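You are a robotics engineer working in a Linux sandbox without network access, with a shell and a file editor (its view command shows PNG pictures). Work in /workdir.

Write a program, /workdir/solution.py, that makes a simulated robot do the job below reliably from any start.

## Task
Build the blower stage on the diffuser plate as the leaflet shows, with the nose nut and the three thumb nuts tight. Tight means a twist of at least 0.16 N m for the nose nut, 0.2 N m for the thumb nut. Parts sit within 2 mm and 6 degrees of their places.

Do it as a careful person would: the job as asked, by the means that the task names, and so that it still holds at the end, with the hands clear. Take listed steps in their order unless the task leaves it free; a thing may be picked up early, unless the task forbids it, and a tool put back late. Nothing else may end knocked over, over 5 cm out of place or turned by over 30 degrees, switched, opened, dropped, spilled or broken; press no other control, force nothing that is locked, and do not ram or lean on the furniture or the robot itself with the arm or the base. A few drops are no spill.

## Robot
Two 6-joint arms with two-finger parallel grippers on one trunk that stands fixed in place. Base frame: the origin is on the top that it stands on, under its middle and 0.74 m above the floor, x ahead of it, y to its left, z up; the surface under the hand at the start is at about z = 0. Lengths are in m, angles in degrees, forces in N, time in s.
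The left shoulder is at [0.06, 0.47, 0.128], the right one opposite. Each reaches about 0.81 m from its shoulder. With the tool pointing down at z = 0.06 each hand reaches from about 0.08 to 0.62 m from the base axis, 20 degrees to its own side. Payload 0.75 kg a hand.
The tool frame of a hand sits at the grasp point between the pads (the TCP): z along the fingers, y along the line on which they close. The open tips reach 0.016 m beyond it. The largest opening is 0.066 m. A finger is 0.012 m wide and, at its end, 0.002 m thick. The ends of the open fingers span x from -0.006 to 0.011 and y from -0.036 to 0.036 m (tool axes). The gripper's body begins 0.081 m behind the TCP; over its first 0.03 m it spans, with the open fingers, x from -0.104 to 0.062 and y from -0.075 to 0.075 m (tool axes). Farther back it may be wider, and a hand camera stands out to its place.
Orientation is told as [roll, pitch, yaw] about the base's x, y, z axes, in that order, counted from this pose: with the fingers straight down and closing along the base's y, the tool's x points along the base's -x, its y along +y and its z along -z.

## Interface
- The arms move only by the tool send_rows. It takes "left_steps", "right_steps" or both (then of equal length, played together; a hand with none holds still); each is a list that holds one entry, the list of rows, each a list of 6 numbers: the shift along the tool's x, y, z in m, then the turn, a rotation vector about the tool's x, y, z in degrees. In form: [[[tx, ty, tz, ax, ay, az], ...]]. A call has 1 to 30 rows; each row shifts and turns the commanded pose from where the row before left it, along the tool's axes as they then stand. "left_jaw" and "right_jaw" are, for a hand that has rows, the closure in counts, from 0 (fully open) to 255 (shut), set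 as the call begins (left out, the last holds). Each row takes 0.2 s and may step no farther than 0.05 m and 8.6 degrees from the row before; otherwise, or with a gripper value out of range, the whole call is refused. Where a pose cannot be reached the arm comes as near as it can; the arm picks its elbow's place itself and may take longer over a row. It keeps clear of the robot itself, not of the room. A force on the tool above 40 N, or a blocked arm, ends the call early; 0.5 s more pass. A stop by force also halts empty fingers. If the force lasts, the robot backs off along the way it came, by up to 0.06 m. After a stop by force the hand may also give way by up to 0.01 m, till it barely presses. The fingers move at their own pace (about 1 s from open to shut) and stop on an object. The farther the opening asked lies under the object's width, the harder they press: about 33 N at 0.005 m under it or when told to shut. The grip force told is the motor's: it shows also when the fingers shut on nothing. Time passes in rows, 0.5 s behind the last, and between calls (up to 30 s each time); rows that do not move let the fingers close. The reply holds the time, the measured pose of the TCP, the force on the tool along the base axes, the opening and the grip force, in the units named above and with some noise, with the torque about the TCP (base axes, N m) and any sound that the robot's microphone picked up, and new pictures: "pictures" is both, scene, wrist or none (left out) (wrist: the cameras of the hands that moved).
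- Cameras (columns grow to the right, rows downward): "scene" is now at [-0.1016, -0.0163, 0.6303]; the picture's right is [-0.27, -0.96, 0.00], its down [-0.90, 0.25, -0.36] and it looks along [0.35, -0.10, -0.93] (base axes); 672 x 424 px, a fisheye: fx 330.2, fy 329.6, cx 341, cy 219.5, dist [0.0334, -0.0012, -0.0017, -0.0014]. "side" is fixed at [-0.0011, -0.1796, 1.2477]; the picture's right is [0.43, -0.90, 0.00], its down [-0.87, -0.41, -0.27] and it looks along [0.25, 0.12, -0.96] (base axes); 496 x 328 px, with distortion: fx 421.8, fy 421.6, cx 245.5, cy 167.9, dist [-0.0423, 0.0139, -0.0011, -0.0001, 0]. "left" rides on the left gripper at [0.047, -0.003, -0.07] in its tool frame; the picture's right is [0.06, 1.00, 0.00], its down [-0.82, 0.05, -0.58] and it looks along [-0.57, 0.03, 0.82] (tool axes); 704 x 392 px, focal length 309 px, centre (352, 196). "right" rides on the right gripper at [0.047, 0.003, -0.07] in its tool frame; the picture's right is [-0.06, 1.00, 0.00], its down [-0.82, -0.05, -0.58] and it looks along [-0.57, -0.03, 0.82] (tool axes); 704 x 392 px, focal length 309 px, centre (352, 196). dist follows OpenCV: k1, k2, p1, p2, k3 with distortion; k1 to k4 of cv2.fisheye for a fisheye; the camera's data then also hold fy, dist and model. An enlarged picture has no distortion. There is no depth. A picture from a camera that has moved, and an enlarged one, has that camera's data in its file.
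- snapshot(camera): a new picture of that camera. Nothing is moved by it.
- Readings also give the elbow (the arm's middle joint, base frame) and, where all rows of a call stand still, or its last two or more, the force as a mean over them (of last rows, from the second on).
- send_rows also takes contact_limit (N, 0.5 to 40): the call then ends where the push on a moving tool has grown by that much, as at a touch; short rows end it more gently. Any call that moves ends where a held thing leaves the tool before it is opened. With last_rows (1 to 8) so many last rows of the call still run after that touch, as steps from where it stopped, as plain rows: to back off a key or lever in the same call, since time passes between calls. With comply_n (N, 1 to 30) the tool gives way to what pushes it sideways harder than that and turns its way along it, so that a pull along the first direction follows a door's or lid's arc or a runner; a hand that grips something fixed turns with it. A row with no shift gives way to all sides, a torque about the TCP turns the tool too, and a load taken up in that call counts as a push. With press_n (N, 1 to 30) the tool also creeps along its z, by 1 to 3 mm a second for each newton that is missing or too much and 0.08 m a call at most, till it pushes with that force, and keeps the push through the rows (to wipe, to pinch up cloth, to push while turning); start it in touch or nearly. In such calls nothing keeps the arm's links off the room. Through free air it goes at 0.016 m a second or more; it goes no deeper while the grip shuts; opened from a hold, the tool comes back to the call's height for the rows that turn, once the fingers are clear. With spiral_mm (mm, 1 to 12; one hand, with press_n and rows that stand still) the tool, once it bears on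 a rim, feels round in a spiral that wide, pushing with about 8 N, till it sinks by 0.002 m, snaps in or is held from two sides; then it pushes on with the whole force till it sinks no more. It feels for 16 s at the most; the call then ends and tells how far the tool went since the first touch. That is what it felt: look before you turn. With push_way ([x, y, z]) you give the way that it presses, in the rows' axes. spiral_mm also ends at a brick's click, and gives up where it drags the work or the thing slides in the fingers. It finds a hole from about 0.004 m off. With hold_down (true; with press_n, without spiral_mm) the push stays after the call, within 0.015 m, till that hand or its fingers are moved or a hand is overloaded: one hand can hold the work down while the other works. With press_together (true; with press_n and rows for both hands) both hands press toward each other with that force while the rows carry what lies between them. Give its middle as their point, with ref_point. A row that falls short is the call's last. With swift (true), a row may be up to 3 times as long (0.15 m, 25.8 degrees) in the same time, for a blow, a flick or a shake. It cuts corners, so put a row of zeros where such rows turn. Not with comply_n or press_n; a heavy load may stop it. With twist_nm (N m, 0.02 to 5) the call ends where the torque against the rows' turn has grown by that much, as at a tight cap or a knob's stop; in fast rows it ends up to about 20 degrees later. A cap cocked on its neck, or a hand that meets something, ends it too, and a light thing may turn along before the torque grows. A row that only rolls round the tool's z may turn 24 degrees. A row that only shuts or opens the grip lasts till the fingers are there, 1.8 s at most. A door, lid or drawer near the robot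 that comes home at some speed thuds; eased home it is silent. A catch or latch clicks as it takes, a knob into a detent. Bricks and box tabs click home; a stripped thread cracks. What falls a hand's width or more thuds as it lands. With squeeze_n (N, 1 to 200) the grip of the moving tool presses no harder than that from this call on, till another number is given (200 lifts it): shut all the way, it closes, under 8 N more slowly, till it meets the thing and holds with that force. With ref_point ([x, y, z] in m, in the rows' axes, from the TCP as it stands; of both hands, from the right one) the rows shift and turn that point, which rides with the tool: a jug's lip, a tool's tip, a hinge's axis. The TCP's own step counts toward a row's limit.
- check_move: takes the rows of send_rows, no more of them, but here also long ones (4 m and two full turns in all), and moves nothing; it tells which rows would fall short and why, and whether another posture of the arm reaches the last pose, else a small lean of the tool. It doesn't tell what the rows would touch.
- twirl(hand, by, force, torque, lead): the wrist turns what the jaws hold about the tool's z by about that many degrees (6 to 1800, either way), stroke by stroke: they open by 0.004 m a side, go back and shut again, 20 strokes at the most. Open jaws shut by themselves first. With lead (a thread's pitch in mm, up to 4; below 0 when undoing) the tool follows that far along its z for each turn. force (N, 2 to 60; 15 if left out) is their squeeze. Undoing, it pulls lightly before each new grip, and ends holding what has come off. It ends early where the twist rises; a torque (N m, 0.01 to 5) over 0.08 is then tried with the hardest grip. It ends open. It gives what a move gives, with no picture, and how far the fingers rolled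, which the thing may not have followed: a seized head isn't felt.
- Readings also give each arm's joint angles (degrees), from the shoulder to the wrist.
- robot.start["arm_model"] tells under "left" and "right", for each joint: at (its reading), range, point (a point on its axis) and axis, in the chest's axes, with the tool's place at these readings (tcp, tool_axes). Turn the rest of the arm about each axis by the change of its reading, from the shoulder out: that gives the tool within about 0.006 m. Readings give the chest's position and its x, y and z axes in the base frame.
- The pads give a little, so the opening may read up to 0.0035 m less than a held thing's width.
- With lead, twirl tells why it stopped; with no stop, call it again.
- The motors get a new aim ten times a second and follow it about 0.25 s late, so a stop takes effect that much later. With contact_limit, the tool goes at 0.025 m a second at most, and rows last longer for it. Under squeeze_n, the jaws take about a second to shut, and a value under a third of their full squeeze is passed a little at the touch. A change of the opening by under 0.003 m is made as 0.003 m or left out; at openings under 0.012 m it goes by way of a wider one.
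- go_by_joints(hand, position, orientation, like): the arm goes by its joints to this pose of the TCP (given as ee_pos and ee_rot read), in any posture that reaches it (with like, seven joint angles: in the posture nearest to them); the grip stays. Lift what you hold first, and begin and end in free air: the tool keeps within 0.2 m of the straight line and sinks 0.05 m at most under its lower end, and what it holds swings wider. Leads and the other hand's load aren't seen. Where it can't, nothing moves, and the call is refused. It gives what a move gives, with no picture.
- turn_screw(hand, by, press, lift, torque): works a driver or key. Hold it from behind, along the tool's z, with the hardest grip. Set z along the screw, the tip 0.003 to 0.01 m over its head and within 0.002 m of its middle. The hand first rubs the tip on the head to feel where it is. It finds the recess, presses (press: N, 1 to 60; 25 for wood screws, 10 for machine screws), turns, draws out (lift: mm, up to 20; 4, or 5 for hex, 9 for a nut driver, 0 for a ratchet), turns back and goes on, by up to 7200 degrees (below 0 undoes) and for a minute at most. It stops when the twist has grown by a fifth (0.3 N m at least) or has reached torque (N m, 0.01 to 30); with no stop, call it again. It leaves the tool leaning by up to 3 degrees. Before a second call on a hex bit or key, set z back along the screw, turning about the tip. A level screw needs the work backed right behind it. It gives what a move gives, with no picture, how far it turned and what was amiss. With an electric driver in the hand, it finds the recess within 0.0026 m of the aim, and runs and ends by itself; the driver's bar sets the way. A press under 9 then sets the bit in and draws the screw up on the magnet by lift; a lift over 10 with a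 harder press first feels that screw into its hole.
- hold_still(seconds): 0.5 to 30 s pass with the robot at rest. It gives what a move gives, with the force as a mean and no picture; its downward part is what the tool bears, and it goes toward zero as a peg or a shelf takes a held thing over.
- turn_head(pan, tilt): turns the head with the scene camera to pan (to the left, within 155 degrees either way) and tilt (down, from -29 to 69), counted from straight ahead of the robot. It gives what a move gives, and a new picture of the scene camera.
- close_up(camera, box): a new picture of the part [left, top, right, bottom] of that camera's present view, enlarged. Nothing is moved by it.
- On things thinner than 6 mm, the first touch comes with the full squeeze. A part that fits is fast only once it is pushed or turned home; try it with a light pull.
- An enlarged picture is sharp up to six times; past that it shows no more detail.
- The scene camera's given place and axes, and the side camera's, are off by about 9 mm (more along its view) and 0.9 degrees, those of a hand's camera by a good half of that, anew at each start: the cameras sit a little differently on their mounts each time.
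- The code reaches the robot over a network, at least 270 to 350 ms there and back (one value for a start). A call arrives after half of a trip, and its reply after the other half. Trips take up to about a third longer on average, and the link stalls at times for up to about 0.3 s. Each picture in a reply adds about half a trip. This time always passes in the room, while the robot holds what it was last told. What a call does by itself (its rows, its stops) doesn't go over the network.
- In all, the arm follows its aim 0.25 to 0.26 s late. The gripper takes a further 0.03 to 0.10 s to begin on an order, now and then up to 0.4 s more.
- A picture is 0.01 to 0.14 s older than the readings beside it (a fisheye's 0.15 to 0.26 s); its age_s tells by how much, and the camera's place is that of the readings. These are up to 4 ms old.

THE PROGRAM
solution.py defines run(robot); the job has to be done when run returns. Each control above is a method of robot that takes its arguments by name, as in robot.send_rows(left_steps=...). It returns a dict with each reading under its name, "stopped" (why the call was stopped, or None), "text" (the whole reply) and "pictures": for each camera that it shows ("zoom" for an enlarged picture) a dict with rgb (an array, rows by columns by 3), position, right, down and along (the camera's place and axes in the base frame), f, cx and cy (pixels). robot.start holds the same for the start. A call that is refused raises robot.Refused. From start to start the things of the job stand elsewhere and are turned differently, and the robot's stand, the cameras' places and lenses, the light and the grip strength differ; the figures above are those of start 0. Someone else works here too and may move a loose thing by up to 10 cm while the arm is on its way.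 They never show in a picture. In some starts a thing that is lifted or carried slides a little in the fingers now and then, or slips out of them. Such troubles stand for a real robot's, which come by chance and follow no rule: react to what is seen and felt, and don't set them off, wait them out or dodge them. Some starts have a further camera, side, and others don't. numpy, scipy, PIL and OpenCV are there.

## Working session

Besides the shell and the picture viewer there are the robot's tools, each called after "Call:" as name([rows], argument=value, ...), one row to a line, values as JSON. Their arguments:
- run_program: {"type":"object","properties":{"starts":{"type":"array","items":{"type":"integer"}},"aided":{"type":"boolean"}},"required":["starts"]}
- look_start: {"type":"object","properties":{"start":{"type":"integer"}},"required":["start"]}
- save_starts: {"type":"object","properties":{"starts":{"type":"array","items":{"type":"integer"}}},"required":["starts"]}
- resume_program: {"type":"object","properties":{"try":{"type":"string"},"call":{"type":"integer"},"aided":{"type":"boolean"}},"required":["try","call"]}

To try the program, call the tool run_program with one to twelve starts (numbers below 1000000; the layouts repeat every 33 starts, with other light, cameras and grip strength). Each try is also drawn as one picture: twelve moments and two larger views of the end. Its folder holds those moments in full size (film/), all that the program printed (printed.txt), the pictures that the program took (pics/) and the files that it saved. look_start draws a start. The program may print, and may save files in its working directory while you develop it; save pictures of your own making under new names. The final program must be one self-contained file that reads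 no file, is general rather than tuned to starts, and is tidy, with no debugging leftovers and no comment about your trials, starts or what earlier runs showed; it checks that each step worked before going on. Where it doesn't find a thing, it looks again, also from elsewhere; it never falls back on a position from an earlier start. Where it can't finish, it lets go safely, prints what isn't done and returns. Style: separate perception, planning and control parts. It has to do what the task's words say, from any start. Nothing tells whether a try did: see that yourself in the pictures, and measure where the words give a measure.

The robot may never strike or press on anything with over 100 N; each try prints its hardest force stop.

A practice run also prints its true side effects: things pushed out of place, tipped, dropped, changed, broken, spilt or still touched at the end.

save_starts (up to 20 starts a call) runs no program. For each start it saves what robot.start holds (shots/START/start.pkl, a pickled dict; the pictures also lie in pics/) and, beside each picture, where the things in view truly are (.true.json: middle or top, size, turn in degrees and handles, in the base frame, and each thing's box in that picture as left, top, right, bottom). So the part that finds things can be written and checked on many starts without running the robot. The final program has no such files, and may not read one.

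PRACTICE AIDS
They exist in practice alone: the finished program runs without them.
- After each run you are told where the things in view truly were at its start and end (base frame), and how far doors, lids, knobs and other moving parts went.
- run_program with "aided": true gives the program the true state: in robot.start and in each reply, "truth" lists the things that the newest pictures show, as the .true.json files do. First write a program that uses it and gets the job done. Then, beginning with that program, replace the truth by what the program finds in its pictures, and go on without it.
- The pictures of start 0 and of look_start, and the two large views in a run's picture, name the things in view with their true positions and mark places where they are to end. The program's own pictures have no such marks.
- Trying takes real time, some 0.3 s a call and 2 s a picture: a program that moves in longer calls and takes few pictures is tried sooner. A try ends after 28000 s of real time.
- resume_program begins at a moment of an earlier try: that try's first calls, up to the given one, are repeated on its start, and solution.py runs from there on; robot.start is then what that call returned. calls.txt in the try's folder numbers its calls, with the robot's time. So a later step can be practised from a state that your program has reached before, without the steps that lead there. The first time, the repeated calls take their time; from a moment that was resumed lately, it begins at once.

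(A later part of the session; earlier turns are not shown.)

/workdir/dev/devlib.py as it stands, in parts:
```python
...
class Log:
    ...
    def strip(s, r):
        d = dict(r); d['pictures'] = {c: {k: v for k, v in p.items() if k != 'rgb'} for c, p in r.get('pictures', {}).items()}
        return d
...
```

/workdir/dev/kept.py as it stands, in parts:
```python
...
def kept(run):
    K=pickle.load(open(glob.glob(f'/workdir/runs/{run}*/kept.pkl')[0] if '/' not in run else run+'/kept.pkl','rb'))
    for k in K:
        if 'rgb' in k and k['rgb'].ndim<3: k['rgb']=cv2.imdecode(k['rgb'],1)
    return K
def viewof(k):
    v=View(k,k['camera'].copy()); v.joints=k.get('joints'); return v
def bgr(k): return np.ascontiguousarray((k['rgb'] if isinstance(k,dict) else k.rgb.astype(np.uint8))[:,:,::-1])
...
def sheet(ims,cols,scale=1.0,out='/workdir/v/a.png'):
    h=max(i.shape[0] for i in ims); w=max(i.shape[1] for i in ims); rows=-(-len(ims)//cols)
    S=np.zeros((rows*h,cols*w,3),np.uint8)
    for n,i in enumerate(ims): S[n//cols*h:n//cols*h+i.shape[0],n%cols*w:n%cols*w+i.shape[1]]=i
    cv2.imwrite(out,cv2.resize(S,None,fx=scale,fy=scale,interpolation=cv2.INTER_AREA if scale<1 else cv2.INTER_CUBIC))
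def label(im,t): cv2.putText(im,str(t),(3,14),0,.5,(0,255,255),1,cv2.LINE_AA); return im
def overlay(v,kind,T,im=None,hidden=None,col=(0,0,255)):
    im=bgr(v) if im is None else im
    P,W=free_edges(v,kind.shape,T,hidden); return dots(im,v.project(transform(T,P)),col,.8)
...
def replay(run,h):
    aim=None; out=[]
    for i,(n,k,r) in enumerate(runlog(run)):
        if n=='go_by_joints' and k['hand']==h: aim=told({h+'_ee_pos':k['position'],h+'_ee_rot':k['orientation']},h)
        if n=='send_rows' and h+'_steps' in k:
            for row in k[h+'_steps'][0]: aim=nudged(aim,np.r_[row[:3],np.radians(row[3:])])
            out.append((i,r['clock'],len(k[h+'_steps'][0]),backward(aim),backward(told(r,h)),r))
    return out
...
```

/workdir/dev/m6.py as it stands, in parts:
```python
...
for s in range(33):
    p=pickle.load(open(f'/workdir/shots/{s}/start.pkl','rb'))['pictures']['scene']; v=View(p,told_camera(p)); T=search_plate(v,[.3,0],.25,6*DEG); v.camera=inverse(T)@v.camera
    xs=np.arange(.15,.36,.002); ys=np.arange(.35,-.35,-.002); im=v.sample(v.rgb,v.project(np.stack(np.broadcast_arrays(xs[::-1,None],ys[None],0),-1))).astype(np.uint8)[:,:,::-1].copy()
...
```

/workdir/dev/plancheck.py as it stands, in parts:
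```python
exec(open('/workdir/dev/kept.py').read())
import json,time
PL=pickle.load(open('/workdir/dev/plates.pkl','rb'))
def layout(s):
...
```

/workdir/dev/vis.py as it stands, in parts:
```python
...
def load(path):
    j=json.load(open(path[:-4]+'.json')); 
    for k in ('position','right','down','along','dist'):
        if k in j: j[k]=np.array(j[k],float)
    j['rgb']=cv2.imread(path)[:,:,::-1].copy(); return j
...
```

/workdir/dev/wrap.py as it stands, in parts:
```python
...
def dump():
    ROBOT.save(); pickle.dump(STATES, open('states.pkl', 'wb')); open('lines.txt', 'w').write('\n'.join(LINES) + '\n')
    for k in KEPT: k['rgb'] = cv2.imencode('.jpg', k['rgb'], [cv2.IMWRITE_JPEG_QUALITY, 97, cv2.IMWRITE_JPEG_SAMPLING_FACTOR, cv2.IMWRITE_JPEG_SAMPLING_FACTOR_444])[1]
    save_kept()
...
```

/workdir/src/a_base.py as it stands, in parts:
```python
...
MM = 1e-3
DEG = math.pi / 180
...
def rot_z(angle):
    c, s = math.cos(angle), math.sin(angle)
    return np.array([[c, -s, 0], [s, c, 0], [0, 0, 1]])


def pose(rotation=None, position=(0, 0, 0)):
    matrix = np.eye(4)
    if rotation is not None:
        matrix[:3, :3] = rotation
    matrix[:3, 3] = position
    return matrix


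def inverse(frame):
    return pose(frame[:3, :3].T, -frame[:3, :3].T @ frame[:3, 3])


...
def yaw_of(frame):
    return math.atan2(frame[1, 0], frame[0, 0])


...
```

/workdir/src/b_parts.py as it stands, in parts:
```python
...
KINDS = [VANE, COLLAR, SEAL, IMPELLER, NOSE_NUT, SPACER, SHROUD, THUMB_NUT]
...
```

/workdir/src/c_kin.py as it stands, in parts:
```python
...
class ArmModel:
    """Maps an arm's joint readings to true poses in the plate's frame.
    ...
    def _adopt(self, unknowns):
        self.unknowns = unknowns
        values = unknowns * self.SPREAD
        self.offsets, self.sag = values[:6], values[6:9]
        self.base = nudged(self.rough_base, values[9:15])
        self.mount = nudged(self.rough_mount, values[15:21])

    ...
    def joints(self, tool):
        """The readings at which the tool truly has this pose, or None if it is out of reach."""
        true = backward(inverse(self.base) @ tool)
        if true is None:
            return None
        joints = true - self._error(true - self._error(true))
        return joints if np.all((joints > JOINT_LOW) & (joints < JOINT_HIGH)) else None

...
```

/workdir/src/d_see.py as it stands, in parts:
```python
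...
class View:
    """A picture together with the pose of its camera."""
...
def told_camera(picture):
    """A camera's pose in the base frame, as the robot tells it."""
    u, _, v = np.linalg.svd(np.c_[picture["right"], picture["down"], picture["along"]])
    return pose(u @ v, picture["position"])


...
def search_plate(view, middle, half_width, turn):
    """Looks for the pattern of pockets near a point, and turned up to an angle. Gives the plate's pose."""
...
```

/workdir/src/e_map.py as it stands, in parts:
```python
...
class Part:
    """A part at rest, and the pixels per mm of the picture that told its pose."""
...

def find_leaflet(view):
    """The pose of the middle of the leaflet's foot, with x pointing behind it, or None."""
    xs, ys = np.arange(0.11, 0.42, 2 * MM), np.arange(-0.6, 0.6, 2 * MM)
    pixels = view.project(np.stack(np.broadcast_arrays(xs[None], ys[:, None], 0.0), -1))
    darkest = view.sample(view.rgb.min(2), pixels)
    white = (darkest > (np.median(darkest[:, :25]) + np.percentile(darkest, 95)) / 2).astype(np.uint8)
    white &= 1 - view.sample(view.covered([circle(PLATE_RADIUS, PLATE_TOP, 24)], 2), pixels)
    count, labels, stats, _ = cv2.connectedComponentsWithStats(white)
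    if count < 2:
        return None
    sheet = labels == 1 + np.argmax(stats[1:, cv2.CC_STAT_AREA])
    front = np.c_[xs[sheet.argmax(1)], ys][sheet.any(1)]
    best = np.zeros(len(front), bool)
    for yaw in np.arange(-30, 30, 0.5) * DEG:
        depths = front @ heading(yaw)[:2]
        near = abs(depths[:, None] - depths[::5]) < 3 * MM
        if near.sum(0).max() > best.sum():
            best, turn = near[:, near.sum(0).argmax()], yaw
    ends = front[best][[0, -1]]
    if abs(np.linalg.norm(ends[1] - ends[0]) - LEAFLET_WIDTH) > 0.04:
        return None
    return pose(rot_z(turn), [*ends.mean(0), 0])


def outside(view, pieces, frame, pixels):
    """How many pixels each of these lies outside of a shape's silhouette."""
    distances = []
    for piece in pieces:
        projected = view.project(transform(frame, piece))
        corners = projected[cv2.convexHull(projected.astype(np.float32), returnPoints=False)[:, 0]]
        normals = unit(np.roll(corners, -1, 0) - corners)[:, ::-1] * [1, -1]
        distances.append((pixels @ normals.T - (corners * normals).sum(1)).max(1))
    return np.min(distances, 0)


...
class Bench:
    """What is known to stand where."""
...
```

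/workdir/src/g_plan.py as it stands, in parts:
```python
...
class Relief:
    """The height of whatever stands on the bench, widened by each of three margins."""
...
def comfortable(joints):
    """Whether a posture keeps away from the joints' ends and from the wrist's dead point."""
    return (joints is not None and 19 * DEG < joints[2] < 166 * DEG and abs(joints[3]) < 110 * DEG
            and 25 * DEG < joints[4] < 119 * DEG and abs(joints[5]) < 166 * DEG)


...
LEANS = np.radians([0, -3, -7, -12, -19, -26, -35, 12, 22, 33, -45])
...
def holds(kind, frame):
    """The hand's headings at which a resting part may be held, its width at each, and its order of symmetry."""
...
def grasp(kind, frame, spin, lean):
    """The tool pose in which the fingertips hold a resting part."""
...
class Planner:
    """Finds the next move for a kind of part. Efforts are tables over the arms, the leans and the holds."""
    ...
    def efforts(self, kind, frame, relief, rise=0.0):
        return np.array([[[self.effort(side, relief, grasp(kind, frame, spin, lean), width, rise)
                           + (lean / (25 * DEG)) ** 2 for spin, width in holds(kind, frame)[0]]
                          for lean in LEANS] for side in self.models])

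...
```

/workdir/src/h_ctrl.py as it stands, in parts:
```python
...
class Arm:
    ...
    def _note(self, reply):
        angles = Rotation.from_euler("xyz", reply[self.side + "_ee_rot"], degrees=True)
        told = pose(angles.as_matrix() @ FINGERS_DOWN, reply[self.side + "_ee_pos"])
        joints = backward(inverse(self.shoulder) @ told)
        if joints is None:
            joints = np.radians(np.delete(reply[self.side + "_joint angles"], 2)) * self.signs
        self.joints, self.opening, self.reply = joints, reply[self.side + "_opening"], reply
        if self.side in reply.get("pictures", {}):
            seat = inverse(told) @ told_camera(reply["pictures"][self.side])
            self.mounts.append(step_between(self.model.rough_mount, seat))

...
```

```bash
cd /workdir; cat runs/027_start0/lines.txt | cut -c1-170
```

```text
    88 #23   id brass 5.2 [ 127. -145.] ('diffuser vane', True) v 15
    88 #24   id grey 5.2 [140. -71.] ('spacer sleeve', True) v 16
    88 #25   id grey 4.0 [-151. -175.] ('spacer sleeve', True) v 17
    88 #26   id brass 3.9 [-150.  -70.] ('diffuser vane', True) v 18
    88 #27   id grey 3.9 [-221. -300.] ('spacer sleeve', True) v 19
    88 #28   id grey 3.6 [-230.  -46.] None v 20
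    88 #29   id grey 3.6 [-230.  -46.] None v 21
    88 #29   id grey 3.7 [-183.  -16.] None v 21
    96 #31   id grey 4.7 [-228.  -48.] ('thumb nut', True) v 23
    96 #32   id orange 4.5 [ 69. 275.] ('labyrinth seal', True) v 24
    96 #33   id brass 4.3 [-252.   66.] ('diffuser vane', True) v 25
    96 #34   id brass 3.9 [-223.  222.] None v 26
    96 #34   id grey 3.9 [-268.  190.] None v 26
    96 #35   id brass 3.9 [-223.  222.] None v 27
    96 #35   id grey 3.9 [-268.  190.] None v 27
    96 #36   id brass 3.9 [-217.  225.] ('diffuser vane', False) v 28
    96 #36   id grey 3.7 [-206.  338.] ('shaft collar', True) v 28
   109 #38   id blue 1.1 [  75. -398.] ('inlet shroud', True) v 29
   109 #39   id grey 5.3 [ -85. -451.] None v 30
   122 #43   id grey 3.4 [197. 375.] ('impeller', True) v 32
   122 #44   id brass 4.5 [-55. 436.] ('diffuser vane', True) v 33
   122 #45   id red 4.3 [  2. 308.] ('nose nut', False) v 34
   122 #46   id brass 4.2 [-104.  398.] ('diffuser vane', True) v 35
   122 #47   id brass 4.1 [-37. 259.] ('diffuser vane', True) v 36
   122 #48   id brass 3.8 [-108.  181.] ('diffuser vane', True) v 37
   122 #48   id brass 3.9 [-93. 230.] ('diffuser vane', True) v 37
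   137 #51   id grey 3.7 [  49. -152.] None v 40
   137 #51   id grey 3.8 [  33. -138.] None v 40
   180 #60   id grey 5.6 [ -85. -451.] ('thumb nut', True) v 46
   180 #61   id grey 4.0 [  44. -146.] None v 47
   185 #63   id grey 5.0 [  44. -146.] None v 49
   214 #69   id grey 3.7 [  49. -149.] None v 53
   276 #83   id grey 4.8 [  45. -149.] ('thumb nut', True) v 64
   276 #83 searched [9, 1, 1, 1, 1, 3, 1, 3]
   276 #83 MOVE 1 diffuser vane left lean 0 spin 90 w 38 from [-147.  -72.] to [-58. -18.  44.] cost 0.0
   288 #86   confirm 0.87 [ 0.7 -0.5  0.2 -0.  -0.  -0. ] v 65
   294 #91   picked 37.0
   300 #92   sight True [0.2 0.2 0.1] [0.1 0.  0. ]
   300 #93   held 0.88 [ 0.4  0.1 -0.1  0.  -0.1 -0.4] v 67
   304 #96   sink [0.8 0.9 4.5] -> [-0.3 -0.1 -5.4 -0.2  0.5 -0.1] aim -6.5
   305 #97   sink [-0.3 -0.1 -5.4] -> [-0.2 -0.  -5.5 -0.2  0.4 -0.1] aim -9.0
   309 #100   seated True 0.77 [-0.2  0.3  0.1  0.   0.  -0.1] v 68
   309 #100 MOVE 2 diffuser vane left lean 0 spin 270 w 38 from [-106.  181.] to [60. -2. 44.] cost 0.0
   315 #102   confirm 0.89 [ 0.5 -0.8  0.2  0.  -0.  -0. ] v 69
   323 #108   picked 37.0
   328 #109   sight True [-0.3  0.3 -0.3] [-0.1 -0.  -0.2]
   328 #110   held 0.83 [-0.3  0.5  0.2 -0.1 -0.2 -0. ] v 71
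   334 #115   sink [-0.3 -0.6  6.7] -> [ 0.3  0.8 -5.7  0.3 -0.3  0.1] aim -6.5
   338 #119   sink [ 0.3  0.8 -5.7] -> [ 0.2  0.5 -5.8  0.4 -0.3  0.1] aim -9.0
   343 #122   seated True 0.59 [ 0.4  0.2 -0.  -0.  -0.  -0. ] v 72
   343 #122 MOVE 3 diffuser vane left lean 0 spin 270 w 38 from [-93. 231.] to [13. 59. 44.] cost 0.0
   350 #124   confirm 0.84 [ 0.2  0.7  0.4  0.   0.  -0.1] v 73
   360 #132   picked 37.0
   366 #133   sight True [-0.1 -0.2 -0.1] [-0.1 -0.2 -0.1]
   366 #134   held 0.95 [-0.4  0.1  0.5  0.   0.1  0. ] v 75
   371 #137   sink [-0.5  0.4  5.2] -> [ 0.7  0.3 -5.3  0.  -0.6 -0.1] aim -6.5
   372 #138   sink [ 0.7  0.3 -5.3] -> [ 0.1  0.4 -5.4  0.  -0.4 -0.1] aim -9.0
   376 #141   seated True 0.77 [-0.7  0.2 -0.  -0.  -0.  -0. ] v 76
   376 #141 MOVE 4 diffuser vane left lean 0 spin 90 w 38 from [-53. 444.] to [-56.  23.  44.] cost 0.0
   382 #143   confirm 0.99 [-0.3  0.8  0.3 -0.1  0.   0.1] v 77
   391 #149   picked 37.0
   396 #150   sight True [-0.  -0.1 -0.2] [ 0.  -0.  -0.1]
   396 #151   held 0.95 [ 0.2 -0.9  1.6  0.2  0.   0.2] v 79
   402 #155   sink [0.2 0.7 6.6] -> [-0.2 -0.9 -5.  -0.5  0.4  0.2] aim -6.5
   404 #157   sink [-0.2 -0.9 -5. ] -> [-0.2 -0.7 -5.2 -0.6  0.4  0.2] aim -9.0
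   408 #160   seated True 0.65 [-0.3 -0.1  0.2  0.   0.   0.2] v 80
   408 #160 MOVE 5 diffuser vane right lean 0 spin 90 w 38 from [ 126. -144.] to [  8. -60.  44.] cost 0.0
   419 #163   confirm 0.85 [-0.6  0.  -0.3  0.  -0.   0. ] v 81
   426 #169   picked 37.0
   430 #170   sight True [-0.   0.2 -0.2] [-0.   0.1 -0.1]
   430 #171   held 0.99 [ 0.2  0.5  0.6 -0.  -0.1 -0.1] v 83
   434 #173   sink [0.3 0.8 4.7] -> [-0.2 -0.3 -5.4 -0.8 -0.2 -0.1] aim -6.5
   436 #175   sink [-0.2 -0.3 -5.4] -> [-0.2 -0.1 -5.5 -0.9 -0.2 -0.1] aim -9.0
   440 #178   seated True 0.57 [-0.2 -0.2  0.1  0.  -0.   0.1] v 84
   440 #178 MOVE 6 diffuser vane left lean 0 spin 270 w 38 from [-35. 259.] to [-32. -51.  44.] cost 3.0
   449 #181   confirm 0.86 [-0.1 -0.6  0.1  0.1  0.  -0. ] v 85
   458 #188   picked 37.0
   470 #190   sight True [ 0.  -0.4 -0.2] [ 0.  -0.3 -0.1]
   470 #191   held 0.89 [-0.3  0.6  0.7 -0.1 -0.1 -0. ] v 87
   476 #195   sink [1.  0.2 6.9] -> [-0.8  0.1 -5.5 -0.1  0.7 -0.3] aim -6.5
   478 #197   sink [-0.8  0.1 -5.5] -> [-0.6  0.1 -5.5 -0.1  0.7 -0.3] aim -9.0
   483 #200   seated True 0.63 [-0.   0.5  0.1 -0.   0.  -0. ] v 88
   483 #200 MOVE 7 diffuser vane left lean 0 spin 90 w 38 from [-102.  397.] to [-28.  53.  44.] cost 4.6
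   484 #202   picked None
   484 #202 MOVE 8 diffuser vane left lean 0 spin 270 w 38 from [-102.  397.] to [48. 37. 44.] cost 4.6
   486 #204   picked None
   486 #204 MOVE 9 diffuser vane left lean 12 spin 90 w 38 from [-102.  397.] to [-28.  53.  44.] cost 5.3
   487 #206   picked None
   487 #206 MOVE 10 diffuser vane left lean -12 spin 270 w 38 from [-102.  397.] to [ 45. -41.  44.] cost 5.3
   489 #208   picked None
   489 #208 MOVE 11 diffuser vane left lean -19 spin 270 w 38 from [-102.  397.] to [ 45. -41.  44.] cost 6.2
   493 #210   picked None
   493 #210 MOVE 12 diffuser vane left lean 22 spin 90 w 38 from [-102.  397.] to [-28.  53.  44.] cost 6.7
   498 #212   picked None
   498 #212 MOVE 13 diffuser vane right lean 12 spin 90 w 38 from [-251.   67.] to [ 45. -41.  44.] cost 6.9
   518 #217   confirm 0.75 [-1.3  0.5  0.   0.  -0.  -0. ] v 89
   524 #222   picked 37.0
   532 #224   sight True [-0.   0.3  0.1] [-0.1  0.2  0.1]
   532 #225   held 1.0 [ 0.3 -0.4  0.3 -0.3 -0.1 -0.1] v 91
   538 #230   sink [0.2 0.2 4. ] -> [-0.1 -0.2 -5.6 -0.4  0.3  0. ] aim -6.5
   540 #232   sink [-0.1 -0.2 -5.6] -> [-0.  -0.1 -5.7 -0.4  0.3  0. ] aim -9.0
   545 #235   seated True 0.71 [ 0.3  0.5  0.1 -0.  -0.   0.1] v 92
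   545 #235 MOVE 14 diffuser vane left lean 0 spin 180 w 10 from [-102.  397.] to [-192.  -94.    0.] cost 7.1
   558 #239   confirm 0.9 [-0.4 -0.6  0.4 -0.  -0.   0.1] v 93
   566 #246   picked 7.9
   579 #252 MOVE 15 diffuser vane left lean 0 spin 90 w 38 from [-192.  -94.] to [-28.  53.  44.] cost 3.0
   585 #254   confirm 0.85 [ 1.2 -1.2 -0.1 -0.   0.   0.4] v 94
   593 #260   picked 37.0
   598 #261   sight True [-0.2 -0.  -0.4] [-0.1  0.1 -0.4]
   598 #262   held 0.8 [ 0.1  0.8  1.1  0.3 -0.2 -0.1] v 96
   605 #268   sink [-1.1  1.1  5.7] -> [-0.8  0.8 -0.   0.5  0.2 -0. ] aim -6.5
   607 #270   held 0.8 [ 0.  -0.1  0.1 -0.  -0.1 -0. ] v 97
   610 #272   sink [-1.1  0.8  6.4] -> [ 0.1 -0.5 -5.  -0.3 -0.4 -0. ] aim -6.5
   611 #273   sink [ 0.1 -0.5 -5. ] -> [ 0.  -0.4 -5.  -0.3 -0.4 -0. ] aim -9.0
   615 #276   seated True 0.66 [-0.5 -0.2  0.1 -0.  -0.  -0. ] v 98
   615 #276 MOVE 16 diffuser vane left lean 33 spin 0 w 38 from [-218.  215.] to [  5. 159.   0.] cost 20.0
   619 #278   picked None
   619 #278 MOVE 17 diffuser vane left lean 0 spin 180 w 38 from [-218.  215.] to [ 50. 204.   4.] cost 20.9
   628 #280 TROUBLE the diffuser vane was not made out from close by
   634 #283   id brass 4.5 [-224.  224.] ('diffuser vane', True) v 101
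   634 #283 searched [1, 1, 1, 1, 1, 3, 1, 3]
   634 #283 MOVE 19 diffuser vane left lean 0 spin 90 w 38 from [-224.  226.] to [48. 37. 44.] cost 3.0
   639 #285   confirm 0.79 [ 0.3 -0.6  0.2 -0.  -0.  -0.1] v 102
   647 #291   picked 37.0
   654 #292   sight True [ 0.2 -0.1 -0.2] [ 0.2  0.  -0.1]
   654 #293   held 0.89 [ 0.1 -0.1  0.5 -0.2 -0.  -0.6] v 104
   664 #302   sink [-0.7 -0.5  4.6] -> [ 0.4  0.2 -5.6  0.2 -0.5  0. ] aim -6.5
   666 #304   sink [ 0.4  0.2 -5.6] -> [-0.  -0.  -5.7  0.1 -0.5  0. ] aim -9.0
   670 #307   seated True 0.61 [-0.  -0.3  0.   0.  -0.   0.1] v 105
   670 #307 MOVE 20 shaft collar left lean 12 spin 300 w 22 from [-208.  342.] to [ 0.  0. 36.] cost 1.9
   678 #310   confirm 0.89 [0.4 0.7 0.5 0.  0.  0. ] v 106
   685 #316   picked 20.5
   691 #317   sight True [0.4 0.4 0.3] [0.4 0.4 0.3]
   691 #318   held 0.98 [-0.  -0.2  0.6  0.2 -0.   0. ] v 108
   697 #322   sink [0.2 0.4 6.5] -> [ 0.6  0.2 -5.6 -0.5  0.1 -0.1] aim -6.5
   702 #325   sink [ -0.   -0.5 -62.6] -> [  0.1  -0.9 -66.4  -0.4   0.2   0.1] aim -69.9
   706 #328   seated True 0.71 [-0.  -0.4  0.  -0.  -0.   0. ] v 109
   706 #328 MOVE 21 labyrinth seal left lean 0 spin 270 w 41 from [ 70. 279.] to [ 0.  0. 32.] cost 3.0
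   714 #330   confirm 0.78 [0.6 1.1 0.4 0.  0.  0. ] v 110
   722 #336   picked 39.9
   726 #337   sight True [-0.  -0.1  0.1] [-0.  -0.1  0.1]
   726 #338   held 0.8 [-0.2 -0.   0.3  0.   0.1  0. ] v 112
   734 #344   sink [1.1 0.4 4.9] -> [ 0.7  0.4  0.1  0.3 -0.5 -0.3] aim -6.5
   735 #346   held 0.79 [-0.  -0.1  0.  -0.7  0.1 -0. ] v 113
   739 #349   sink [1.3 1.  6.2] -> [ 0.5  1.1 -0.  -0.2 -0.4 -0.3] aim -6.5
   740 #351   held 0.78 [-0.  -0.1  0.  -0.4  0.1 -0. ] v 114
   747 #357   sink [ 0.5 -0.5  4.2] -> [-0.3 -0.6 -6.6 -0.9  0.2 -0.3] aim -6.5
   754 #363   sink [0.2 0.3 2.7] -> [-0.1  0.6 -0.1 -0.7  0.5 -0.3] aim -6.5
   755 #365   held 0.74 [ 0.  -0.2  0.2 -2.  -0.1 -0. ] v 115
   759 #368   sink [1.6 0.4 6.2] -> [ 0.8  0.4  0.2 -2.5  0.2 -0.3] aim -6.5
   760 #370   held 0.76 [-0.  -0.   0.  -0.1  0.1 -0. ] v 116
   768 #377   sink [ 0.1 -0.7  4.7] -> [ 0.1 -0.8 -4.  -2.8  0.8 -0.3] aim -6.5
   771 #380   sink [ 0.1 -0.8 -4. ] -> [ 0.1 -0.9 -3.9 -2.8  0.9 -0.3] aim -6.5
   775 #383   seated True 0.67 [ 0.2  0.1 -0.2 -0.   0.   0.1] v 117
   775 #383 MOVE 22 impeller left lean 0 spin 300 w 18 from [195. 374.] to [ 0.  0. 46.] cost 0.0
   784 #386   confirm 0.86 [0.4 0.1 0.1 0.  0.  0. ] v 118
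   792 #392   picked 17.2
   798 #393   sight False False False
   798 #394   held 0.86 [-0.3  0.3  0.5 -0.  -0.1 -0. ] v 120
   805 #399   sink [ 0.7 -0.1  6.5] -> [ 0.6 -0.4 -6.7 -0.6  0.5 -0.1] aim -6.5
   810 #401   sink [  0.9   0.7 -12.7] -> [  1.    0.8 -12.7   1.3  -2.5  -0.1] aim -59.7
   810 #401 TROUBLE the impeller stuck on its way down
   826 #408 MOVE 23 impeller left lean 0 spin 90 w 18 from [-175.  161.] to [ 0.  0. 46.] cost 0.0
   835 #411   confirm 0.89 [ 1.1 -1.   0.3  0.   0.   0. ] v 121
   844 #419   picked 17.2
   848 #420   sight False False False
   848 #421   held 0.83 [ 0.2  0.8  0.1  0.1 -0.1  0. ] v 123
   858 #429   sink [0.4 0.2 4.8] -> [ 0.7 -0.1 -6.6 -0.6 -0.7 -0. ] aim -6.5
   861 #431   sink [  0.1   0.1 -45.9] -> [  0.9  -0.2 -56.5  -0.3  -0.5  -0.2] aim -59.7
   866 #434   seated True 0.79 [-0.1 -0.6  0.1 -0.  -0.  -1.6] v 124
```

```bash
cd /workdir; grep -c . /tmp/plan.txt; grep NONE /tmp/plan.txt; cat /tmp/plan.txt | python3 -c "
import sys,re
for l in sys.stdin:
    s=l.split()[0]
    for part in l.split('|'):
        big=[m for m in re.findall(r'\S+:\d+',part) if int(m.split(':')[1])>13]
        if big: print(s,part.strip())
"
```

```text
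31
3 [ 0.31 -0.1 ] 14 vane l0:0 l-3:0 r-7:0 r-19:2 l22:2 l-3:3 l0>:4 r0:0 r-26w>:13 r0:3 NONE | coll l-19:2 | seal r0:3 | impe l-19:3 | nut l22>:10 r0:0 | slee r0:0 r0:0 NONE | shro r0:0 | nut r0:0 r0:0 r12>:7 r0:0
5 [0.31 0.  ] 11 vane l0:0 l0:0 l0:0 l0:0 l-7:0 l0:3 r12w>:9 l0:3 NONE | coll l12:1 | seal l0:3 | impe l0:0 | nut l0>:21 r22>:10 r0:0 | slee r0:0 r-7:1 r12:1 | shro r0:0 | nut r0:0 r-3:3 r0>:4 l0:0
6 [ 0.31 -0.1 ] 12 vane l0:0 r0:0 l-3:0 l22:2 l-3:3 r22:4 l0>:4 r0:0 l12w>:8 r0:3 NONE | coll l-19:2 | seal l-12:4 | impe l-19:3 | nut l22>:10 r0:0 | slee r0:0 r0:0 r12:3 | shro r0:0 | nut r0:0 r0:0 r0:0
7 [ 0.31 -0.1 ] 11 vane r0:0 r0:0 l0:0 l-3:0 l-3:3 r-26:4 l0w>:4 r0:0 l22:8 r12w>:10 r0:3 | coll r0:0 | seal NONE | impe r-3:0 | nut l22>:10 r0:0 | slee r0:0 r22:6 | shro r0:0 | nut r0:0 r0:0 r0:0
12 [ 0.31 -0.1 ] 12 vane r0:0 l0:0 l-3:0 r-3:1 l-3:3 r0:5 l22:6 l0w>:7 r0:3 l0w>:7 r0:3 | coll l-19:2 | seal r12:4 | impe l-19:3 | nut l22>:11 r0:0 | slee r12:1 r12:1 NONE | shro r0:0 | nut r0:0 r0:0 r0:2
14 [ 0.26 -0.05] 8 vane l0:0 l0:0 l0:0 l-7:0 r0:0 l0:3 r-3:4 l12w>:8 r-3:3 NONE | coll l0:0 | seal l0:3 | impe l-7:0 | nut l22>:10 l0:0 | slee r0:0 r0:0 r12:1 | shro r0:0 | nut r0:0 r0:0 r0:0
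17 [ 0.31 -0.1 ] 13 vane l0:0 r0:0 l0:0 r0:0 r12:3 l-3:4 l0w>:4 r0:0 l-26w>:11 r0:3 NONE | coll l22:7 | seal l-12:4 | impe l-19:3 | nut l0>:21 l22>:10 r0:0 | slee l0:0 r0:0 r0:0 | shro r0:0 | nut r0:0 r0:0 r0:2
19 [ 0.31 -0.05] 12 vane l0:0 r0:0 l0:0 r0:0 r0:0 l0:3 r0:7 l0w>:7 r0:3 NONE | coll l-7:0 | seal l-3:3 | impe l-12:1 | nut l22>:10 r0:0 | slee r0:0 r0:0 r12:1 | shro r0:0 | nut r0:0 r0:0 r22>:7 r0:0
26 [ 0.31 -0.  ] 10 vane l0:0 l0:0 l0:0 l0:0 l-7:0 l0:3 l0:3 l-26w>:10 l0:3 NONE | coll r0:0 | seal r0:3 | impe l0:0 | nut l22>:10 l0:0 | slee r0:0 r-7:1 r12:1 | shro r0:0 | nut r0:0 r-3:3 r0>:4 l0:0
28 [0.31 0.1 ] 9 vane l0:0 l0:0 l0:0 l0:0 l0:0 l12:4 l12:4 l12:4 NONE | coll l0:0 | seal l0:3 | impe l0:0 | nut l22>:12 l0:0 | slee r0:0 l12:1 r12>:5 l0:0 | shro r-19:2 | nut r0:0 l0:4 r0>:4 l0:0
31 [ 0.31 -0.1 ] 16 vane r0:0 r0:0 r0:0 l0:3 r-26:5 l0w>:4 r0:0 l22:6 l12>:7 r0:3 NONE | coll l-19:2 | seal l-12:4 | impe l-19:3 | nut l0>:23 l22>:10 r0:0 | slee l-7:0 r12:1 NONE | shro r0:0 | nut r0:0 r0:0 r0:1
2 nut l0>:21 r22>:10 r0:0
4 4 [0.31 0.  ] 16 vane r0:0 l0:0 l0:0 l0:0 l12:2 l22:7 l12>:8 l0:3 l22w>:9 r0:3 l33w>:14 r0:3
4 nut l0>:21 l22>:10 l0:0
5 nut l0>:21 r22>:10 r0:0
17 nut l0>:21 l22>:10 r0:0
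31 nut l0>:23 l22>:10 r0:0
32 nut l12>:21 r22>:10 r0:0
```

```bash
cd /workdir; cat >> dev/kept.py <<'E'
def states(run): return pickle.load(open(glob.glob(f'/workdir/runs/{run}*/states.pkl')[0],'rb'))
def benchof(S):
    B=Bench(S['base'],S['mat'],S['leaflet']); B.loose,B.seated=([Part(KINDS[k],f,d) for k,f,d in S[n]] for n in('loose','seated')); M={}
    for s,A in S['arms'].items(): M[s]=ArmModel(s,A['rough']); M[s]._adopt(A['unknowns']); M[s].sightings=A['sightings']
    return B,M
def show(K,idx,cols=3,scale=.75):
    ims=[]
    for i in idx:
        v=viewof(K[i]); im=bgr(v)
        for tag,k,f,sh in K[i].get('fits',[])[-1:]: overlay(v,KINDS[k],f,im)
        ims.append(label(im,f"{i} {[(t,KINDS[k].name[-6:],round(sh,2)) for t,k,f,sh in K[i].get('fits',[])]}"))
    sheet(ims,cols,scale)
E
cat > /tmp/b.py <<'E'
exec(open('/workdir/dev/kept.py').read())
for i,t,n,c,q,r in replay('027_start0','left'):
    if 396<=i<=403 or 429<=i<=431: print(i,t,n,((q-c)/DEG).round(1),(q/DEG).round(1),r['left_wrist_force'])
K=kept('027_start0'); show(K,[20,26,28,30,40,47,49,53,64])
E
python3 /tmp/b.py; grep -h "None\|False\|TROUBLE" runs/027_start{13,18,22}/lines.txt | cut -c1-120 | head -50; grep -h searched runs/027*/lines.txt
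```

```text
396 801.2 1 [ 0.   1.4  0.7  0.4 -0.6  0. ] [-61.5  38.2  45.1  -1.5  96.6  86.4] [3.0, -4.8, 1.0]
397 802.2 1 [ 0.   1.3  0.7  0.4 -0.1  0. ] [-61.5  38.2  45.1  -1.5  96.9  86.4] [-6.4, 9.9, -6.2]
398 803.2 1 [-0.   1.4  0.5  0.1  0.1 -0.1] [-61.5  38.3  44.9  -1.8  97.   86.4] [-2.4, 3.7, -2.5]
399 804.7 3 [ 0.   0.2  0.5 -0.1 -0.2  0.1] [-61.5  39.7  45.   -1.9  96.9  86.4] [-0.6, 1.0, 1.5]
400 807.1 8 [ 0.2 -1.1 -1.  -0.2  1.6  0.3] [-61.6  34.7  54.9  -1.6  88.   86.4] [0.3, 0.0, 23.5]
401 809.5 8 [ 0.  -4.5 -0.2 -0.   0.6  0. ] [-61.6  35.1  54.3  -1.6  88.5  86.4] [-9.5, 17.9, 32.4]
402 810.9 3 [-0.   3.2  0.7 -0.   0.2  0. ] [-61.6  38.5  48.3  -1.6  94.   86.4] [-1.5, 2.4, -6.0]
403 817.8 30 [ 0.3  2.  -0.1 -0.1  0.3  0.5] [-73.7  -5.9 103.9  -1.2  80.3 -92.8] [2.3, -7.9, 1.1]
429 857.5 2 [ 0.   0.2  0.6 -0.1 -0.1  0. ] [-61.6  40.   44.4  -1.3  97.1  56.2] [0.2, -0.5, 1.8]
430 859.9 8 [-0.2  2.2 -0.6  0.2  0.7 -0.1] [-61.5  38.4  54.8  -1.4  87.2  56.5] [5.4, -9.9, 1.9]
431 861.3 3 [-0.  -0.3  0.7  0.  -0.4 -0. ] [-61.6  39.4  55.1  -1.4  86.8  56.4] [-5.1, 8.4, 1.9]
    86 #22   id blue 1.1 [ 123. -395.] None v 14
    86 #24   id grey 4.6 [ -35. -313.] None v 16
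    86 #27   id grey 3.8 [-251. -313.] None v 19
    86 #27   id grey 3.9 [-231. -320.] None v 19
    92 #30   id brass 4.2 [-102.  218.] None v 22
    92 #30   id grey 4.1 [-180.  204.] None v 22
    92 #31   id brass 4.2 [-102.  219.] None v 23
    92 #31   id grey 4.0 [-212.  200.] None v 23
    92 #31   id grey 4.1 [-185.  200.] None v 23
    92 #31   id grey 4.1 [-155.  228.] None v 23
    92 #33   id grey 2.3 [-267.  246.] None v 25
    92 #33   id grey 2.5 [-185.  200.] None v 25
    92 #33   id grey 2.5 [-159.  226.] None v 25
   112 #41   id grey 3.6 [296. 262.] None v 31
   121 #48   id red 5.5 [ 13. 520.] None v 38
   121 #49   id grey 3.3 [294. 263.] None v 39
   170 #62   id grey 5.3 [-138. -613.] None v 47
   170 #64   id grey 3.2 [-332.  -96.] None v 49
   196 #70   id grey 4.4 [-184.  -14.] None v 53
   242 #81   id red 5.3 [ 16. 521.] ('nose nut', False) v 59
   684 #339   sight False False False
    78 #22   id brass 5.6 [-191.   37.] None v 15
   105 #41   id red 3.9 [  3. 205.] ('nose nut', False) v 31
   563 #307   sight False False False
    75 #21   id blue 1.0 [-118. -410.] None v 14
    97 #32   id red 5.8 [-92. 377.] ('nose nut', False) v 22
   135 #48   id blue 1.1 [-107. -438.] None v 36
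   631 #362   sight False False False
   276 #83 searched [9, 1, 1, 1, 1, 3, 1, 3]
   634 #283 searched [1, 1, 1, 1, 1, 3, 1, 3]
   242 #81 searched [9, 1, 1, 1, 1, 3, 1, 3]
   112 #46 searched [9, 1, 1, 1, 1, 3, 1, 3]
   138 #50 searched [9, 1, 1, 1, 1, 3, 1, 3]
```

View /workdir/v/a.png

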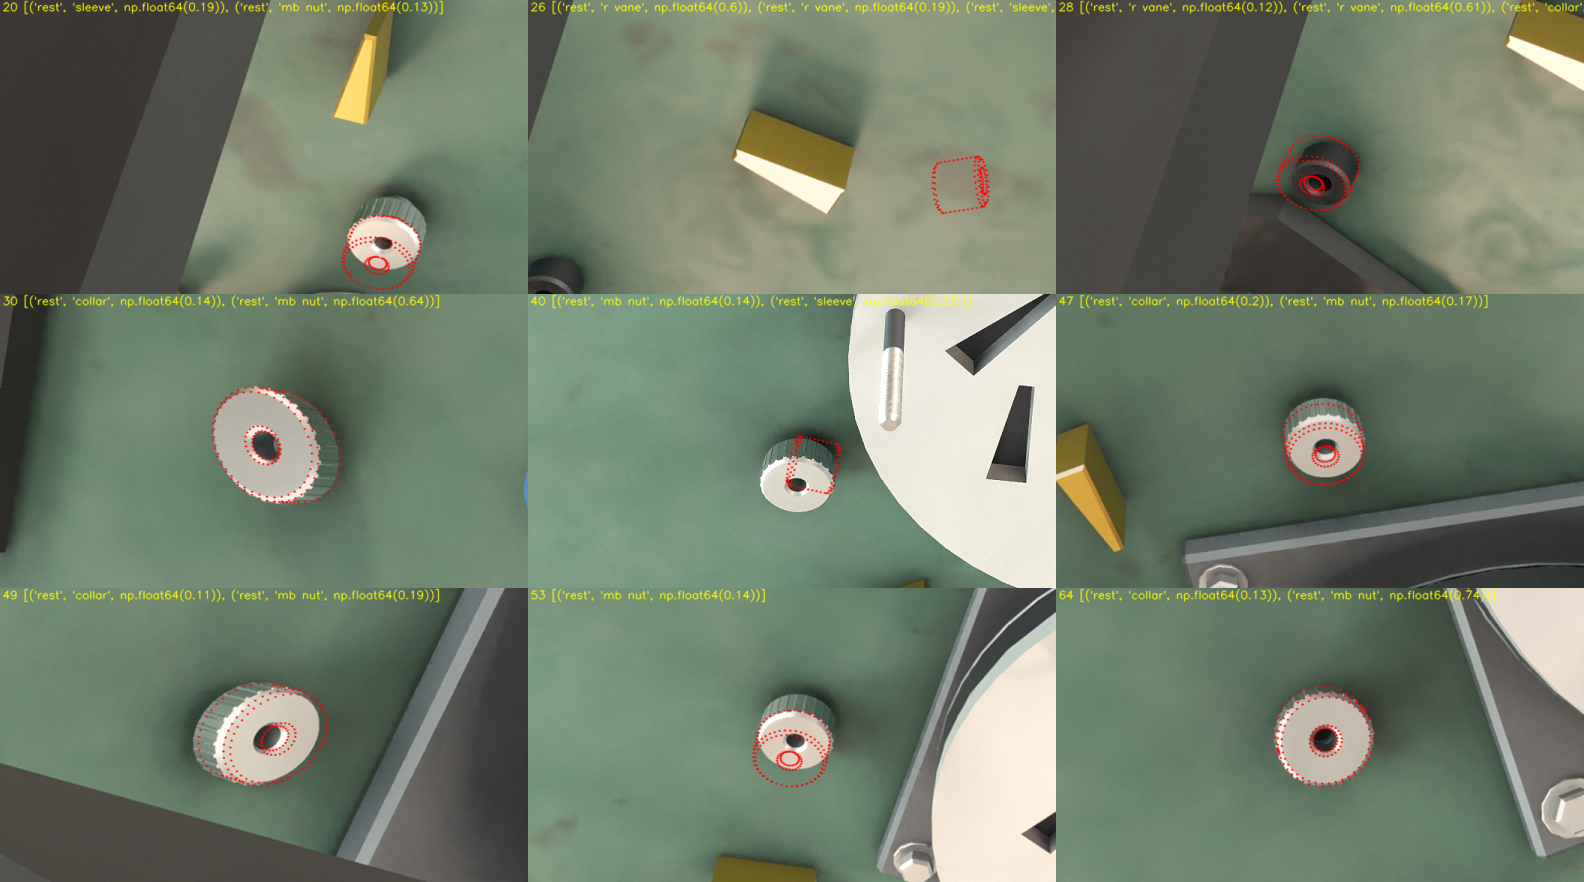

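```bash
cd /workdir; for s in 13 18 22; do awk '/MOVE/{printf "\n%s %s l%s s%s:",$6,$7,$9,$11} /sink/&&/aim -6.5/{gsub(/[][]/," ");printf " (%s %s %s)",$8,$9,$10}' runs/027_start$s/lines.txt | grep ") (" ; done; cat > /tmp/b.py <<'E'
__name__='x'
exec(open('/workdir/dev/plancheck.py').read())
for s in (3,5,6,7,12,14,17,19,26,28,31):
    B,M,P=layout(s); Pl=Planner(B,M,[])
    for p in B.loose:
        R=Relief(B,p); T=Pl.efforts(p.kind,p.frame,R)[:,:10]
        if T.min()>50:
            E=Bench(B.base,B.mat,B.leaflet); T2=Pl.efforts(p.kind,p.frame,Relief(E))[:,:10]
            ok=sum(comfortable(m.joints(grasp(p.kind,p.frame,sp,l))) for m in M.values() for sp,_ in holds(p.kind,p.frame)[0] for l in LEANS[:10])
            print(s,p.kind.name,'plate frame',(p.frame[:2,3]/MM).round(),'base',((p.frame[:3,3]+P)[:2]/MM).round(),round(yaw_of(p.frame)/DEG),'alone',T2.min().round(1),'ik',ok,'reach',[np.linalg.norm((p.frame-m.base)[:2,3]).round(3) for m in M.values()])
E
python3 /tmp/b.py
```

```text
seal left l0 s30: (-0.4 -0.5 -8.9) (1. 0.7 0.) (0.3 1.4 0.4) (1.1 -0.4 0.8) (-0.6 -0.1 -3.5) (-0.4 0.1 -3.5)
seal left l0 s60: (-0.6 -0.4 -5.8) (-0.4 -0. -2.8) (-0.3 0. -2.8)
vane left l0 s270: (-1.7 0.1 0.) (-1. -0.5 -0.2) (0.6 0.1 -5.3)
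vane left l0 s270: (-0.9 -1.3 0.2) (-1.2 -1.4 0.2) (0.4 0.4 -5.6)
vane left l0 s90: (-0.7 0.8 0.4) (-1.4 0.3 0.4) (0.7 -1. -5.2)
vane left l0 s270: (0.3 0.2 -0.2) (0.3 -1.4 1.) (0.3 0.6 -5.1)
collar left l0 s330: (0.2 1. 0.6) (0.2 -0.2 -7.3)
seal left l12 s300: (-0.5 1.2 -8.2) (0.3 0.4 -3.8) (0.3 0.3 -3.9)
3 diffuser vane plate frame [117. -77.] base [ 427. -177.] -106 alone inf ik 40 reach [np.float64(0.744), np.float64(0.47)]
3 spacer sleeve plate frame [167.  15.] base [477. -85.] 125 alone inf ik 88 reach [np.float64(0.694), np.float64(0.568)]
5 diffuser vane plate frame [ 40. 121.] base [350. 121.] 133 alone inf ik 33 reach [np.float64(0.454), np.float64(0.658)]
5 diffuser vane plate frame [184.  94.] base [494.  94.] -45 alone inf ik 27 reach [np.float64(0.574), np.float64(0.712)]
7 labyrinth seal plate frame [178. 100.] base [488.   0.] 128 alone inf ik 44 reach [np.float64(0.636), np.float64(0.636)]
12 spacer sleeve plate frame [160.  25.] base [470. -75.] -34 alone inf ik 90 reach [np.float64(0.682), np.float64(0.569)]
14 diffuser vane plate frame [-112.  -49.] base [148. -99.] 87 alone inf ik 55 reach [np.float64(0.576), np.float64(0.381)]
17 diffuser vane plate frame [-12. 117.] base [298.  17.] -16 alone inf ik 66 reach [np.float64(0.512), np.float64(0.542)]
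19 diffuser vane plate frame [166.  68.] base [476.  18.] -173 alone inf ik 24 reach [np.float64(0.614), np.float64(0.641)]
26 diffuser vane plate frame [184. 216.] base [494. 216.] 125 alone inf ik 38 reach [np.float64(0.503), np.float64(0.812)]
28 diffuser vane plate frame [123.  21.] base [433. 121.] -132 alone inf ik 30 reach [np.float64(0.511), np.float64(0.699)]
31 diffuser vane plate frame [193. 102.] base [503.   2.] 137 alone inf ik 6 reach [np.float64(0.644), np.float64(0.647)]
31 spacer sleeve plate frame [181. -25.] base [ 491. -125.] 59 alone inf ik 91 reach [np.float64(0.735), np.float64(0.552)]
```

```bash
cd /workdir; cat > /tmp/b.py <<'E'
exec(open('/workdir/dev/kept.py').read())
PL=pickle.load(open('/workdir/dev/plates.pkl','rb')); LF={}; ims=[]
LEAFLET_WIDTH=.43
src=open('src/e_map.py').read(); src=src[src.index('def find_leaflet'):src.index('def outside')].replace('> 0.04','> 0.4').replace("return pose(rot_z(turn), [*ends.mean(0), 0])","return pose(rot_z(turn), [*ends.mean(0), 0]),np.linalg.norm(ends[1]-ends[0])"); exec(src)
for s in range(33):
    S=pickle.load(open(f'shots/{s}/start.pkl','rb')); P=np.r_[np.round(np.array(PL[s][0])[:2],2),0]; out=[]
    for c in('scene','side'):
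        if c not in S['pictures']: continue
        pic=S['pictures'][c]; v=View(pic,told_camera(pic)); Q=search_plate(v,P,.03,4*DEG); v.camera=inverse(Q)@v.camera
        r=find_leaflet(v)
        if r: out.append((round(r[1],2),(r[0][:2,3]/MM).round(),round(yaw_of(r[0])/DEG),r[0]))
    out.sort(key=lambda o:abs(o[0]-.43)); LF[s]=out[0][3]; print(s,[o[:3] for o in out][0],end='; ')
pickle.dump(LF,open('dev/leaflets.pkl','wb'))
E
python3 /tmp/b.py | sed 's/np.float64//g;s/array//g'
```

```text
0 ((0.43), ([231.,   9.]), 3); 1 ((0.42), ([246.,  65.]), 1); 2 ((0.42), ([208.,  71.]), 1); 3 ((0.42), ([232.,  62.]), 5); 4 ((0.34), ([249.,  44.]), 1); 5 ((0.42), ([234., 121.]), 1); 6 ((0.41), ([240.,  14.]), -6); 7 ((0.44), ([248., 144.]), 0); 8 ((0.42), ([218.,  -1.]), 0); 9 ((0.43), ([232., -12.]), 2); 10 ((0.42), ([213.,  61.]), 3); 11 ((0.42), ([221.,  19.]), -10); 12 ((0.42), ([250.,  -1.]), -2); 13 ((0.42), ([237., -29.]), 2); 14 ((0.42), ([215., -44.]), 4); 15 ((0.43), ([246.,  23.]), 0); 16 ((0.36), ([226.,  58.]), -4); 17 ((0.4), ([229.,  46.]), -2); 18 ((0.43), ([216.,  20.]), 6); 19 ((0.42), ([238.,  43.]), -4); 20 ((0.42), ([231., -13.]), -6); 21 ((0.42), ([220.,  29.]), -4); 22 ((0.42), ([251., -16.]), -2); 23 ((0.42), ([210.,  97.]), -2); 24 ((0.42), ([245., -33.]), -4); 25 ((0.42), ([243.,  15.]), 4); 26 ((0.42), ([225., -70.]), 4); 27 ((0.44), ([244.,  -1.]), 9); 28 ((0.43), ([242.,  66.]), 5); 29 ((0.42), ([228., -14.]), 1); 30 ((0.43), ([252., -87.]), 2); 31 ((0.43), ([246.,  67.]), 1); 32 ((0.42), ([208.,   8.]), -6); 
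```

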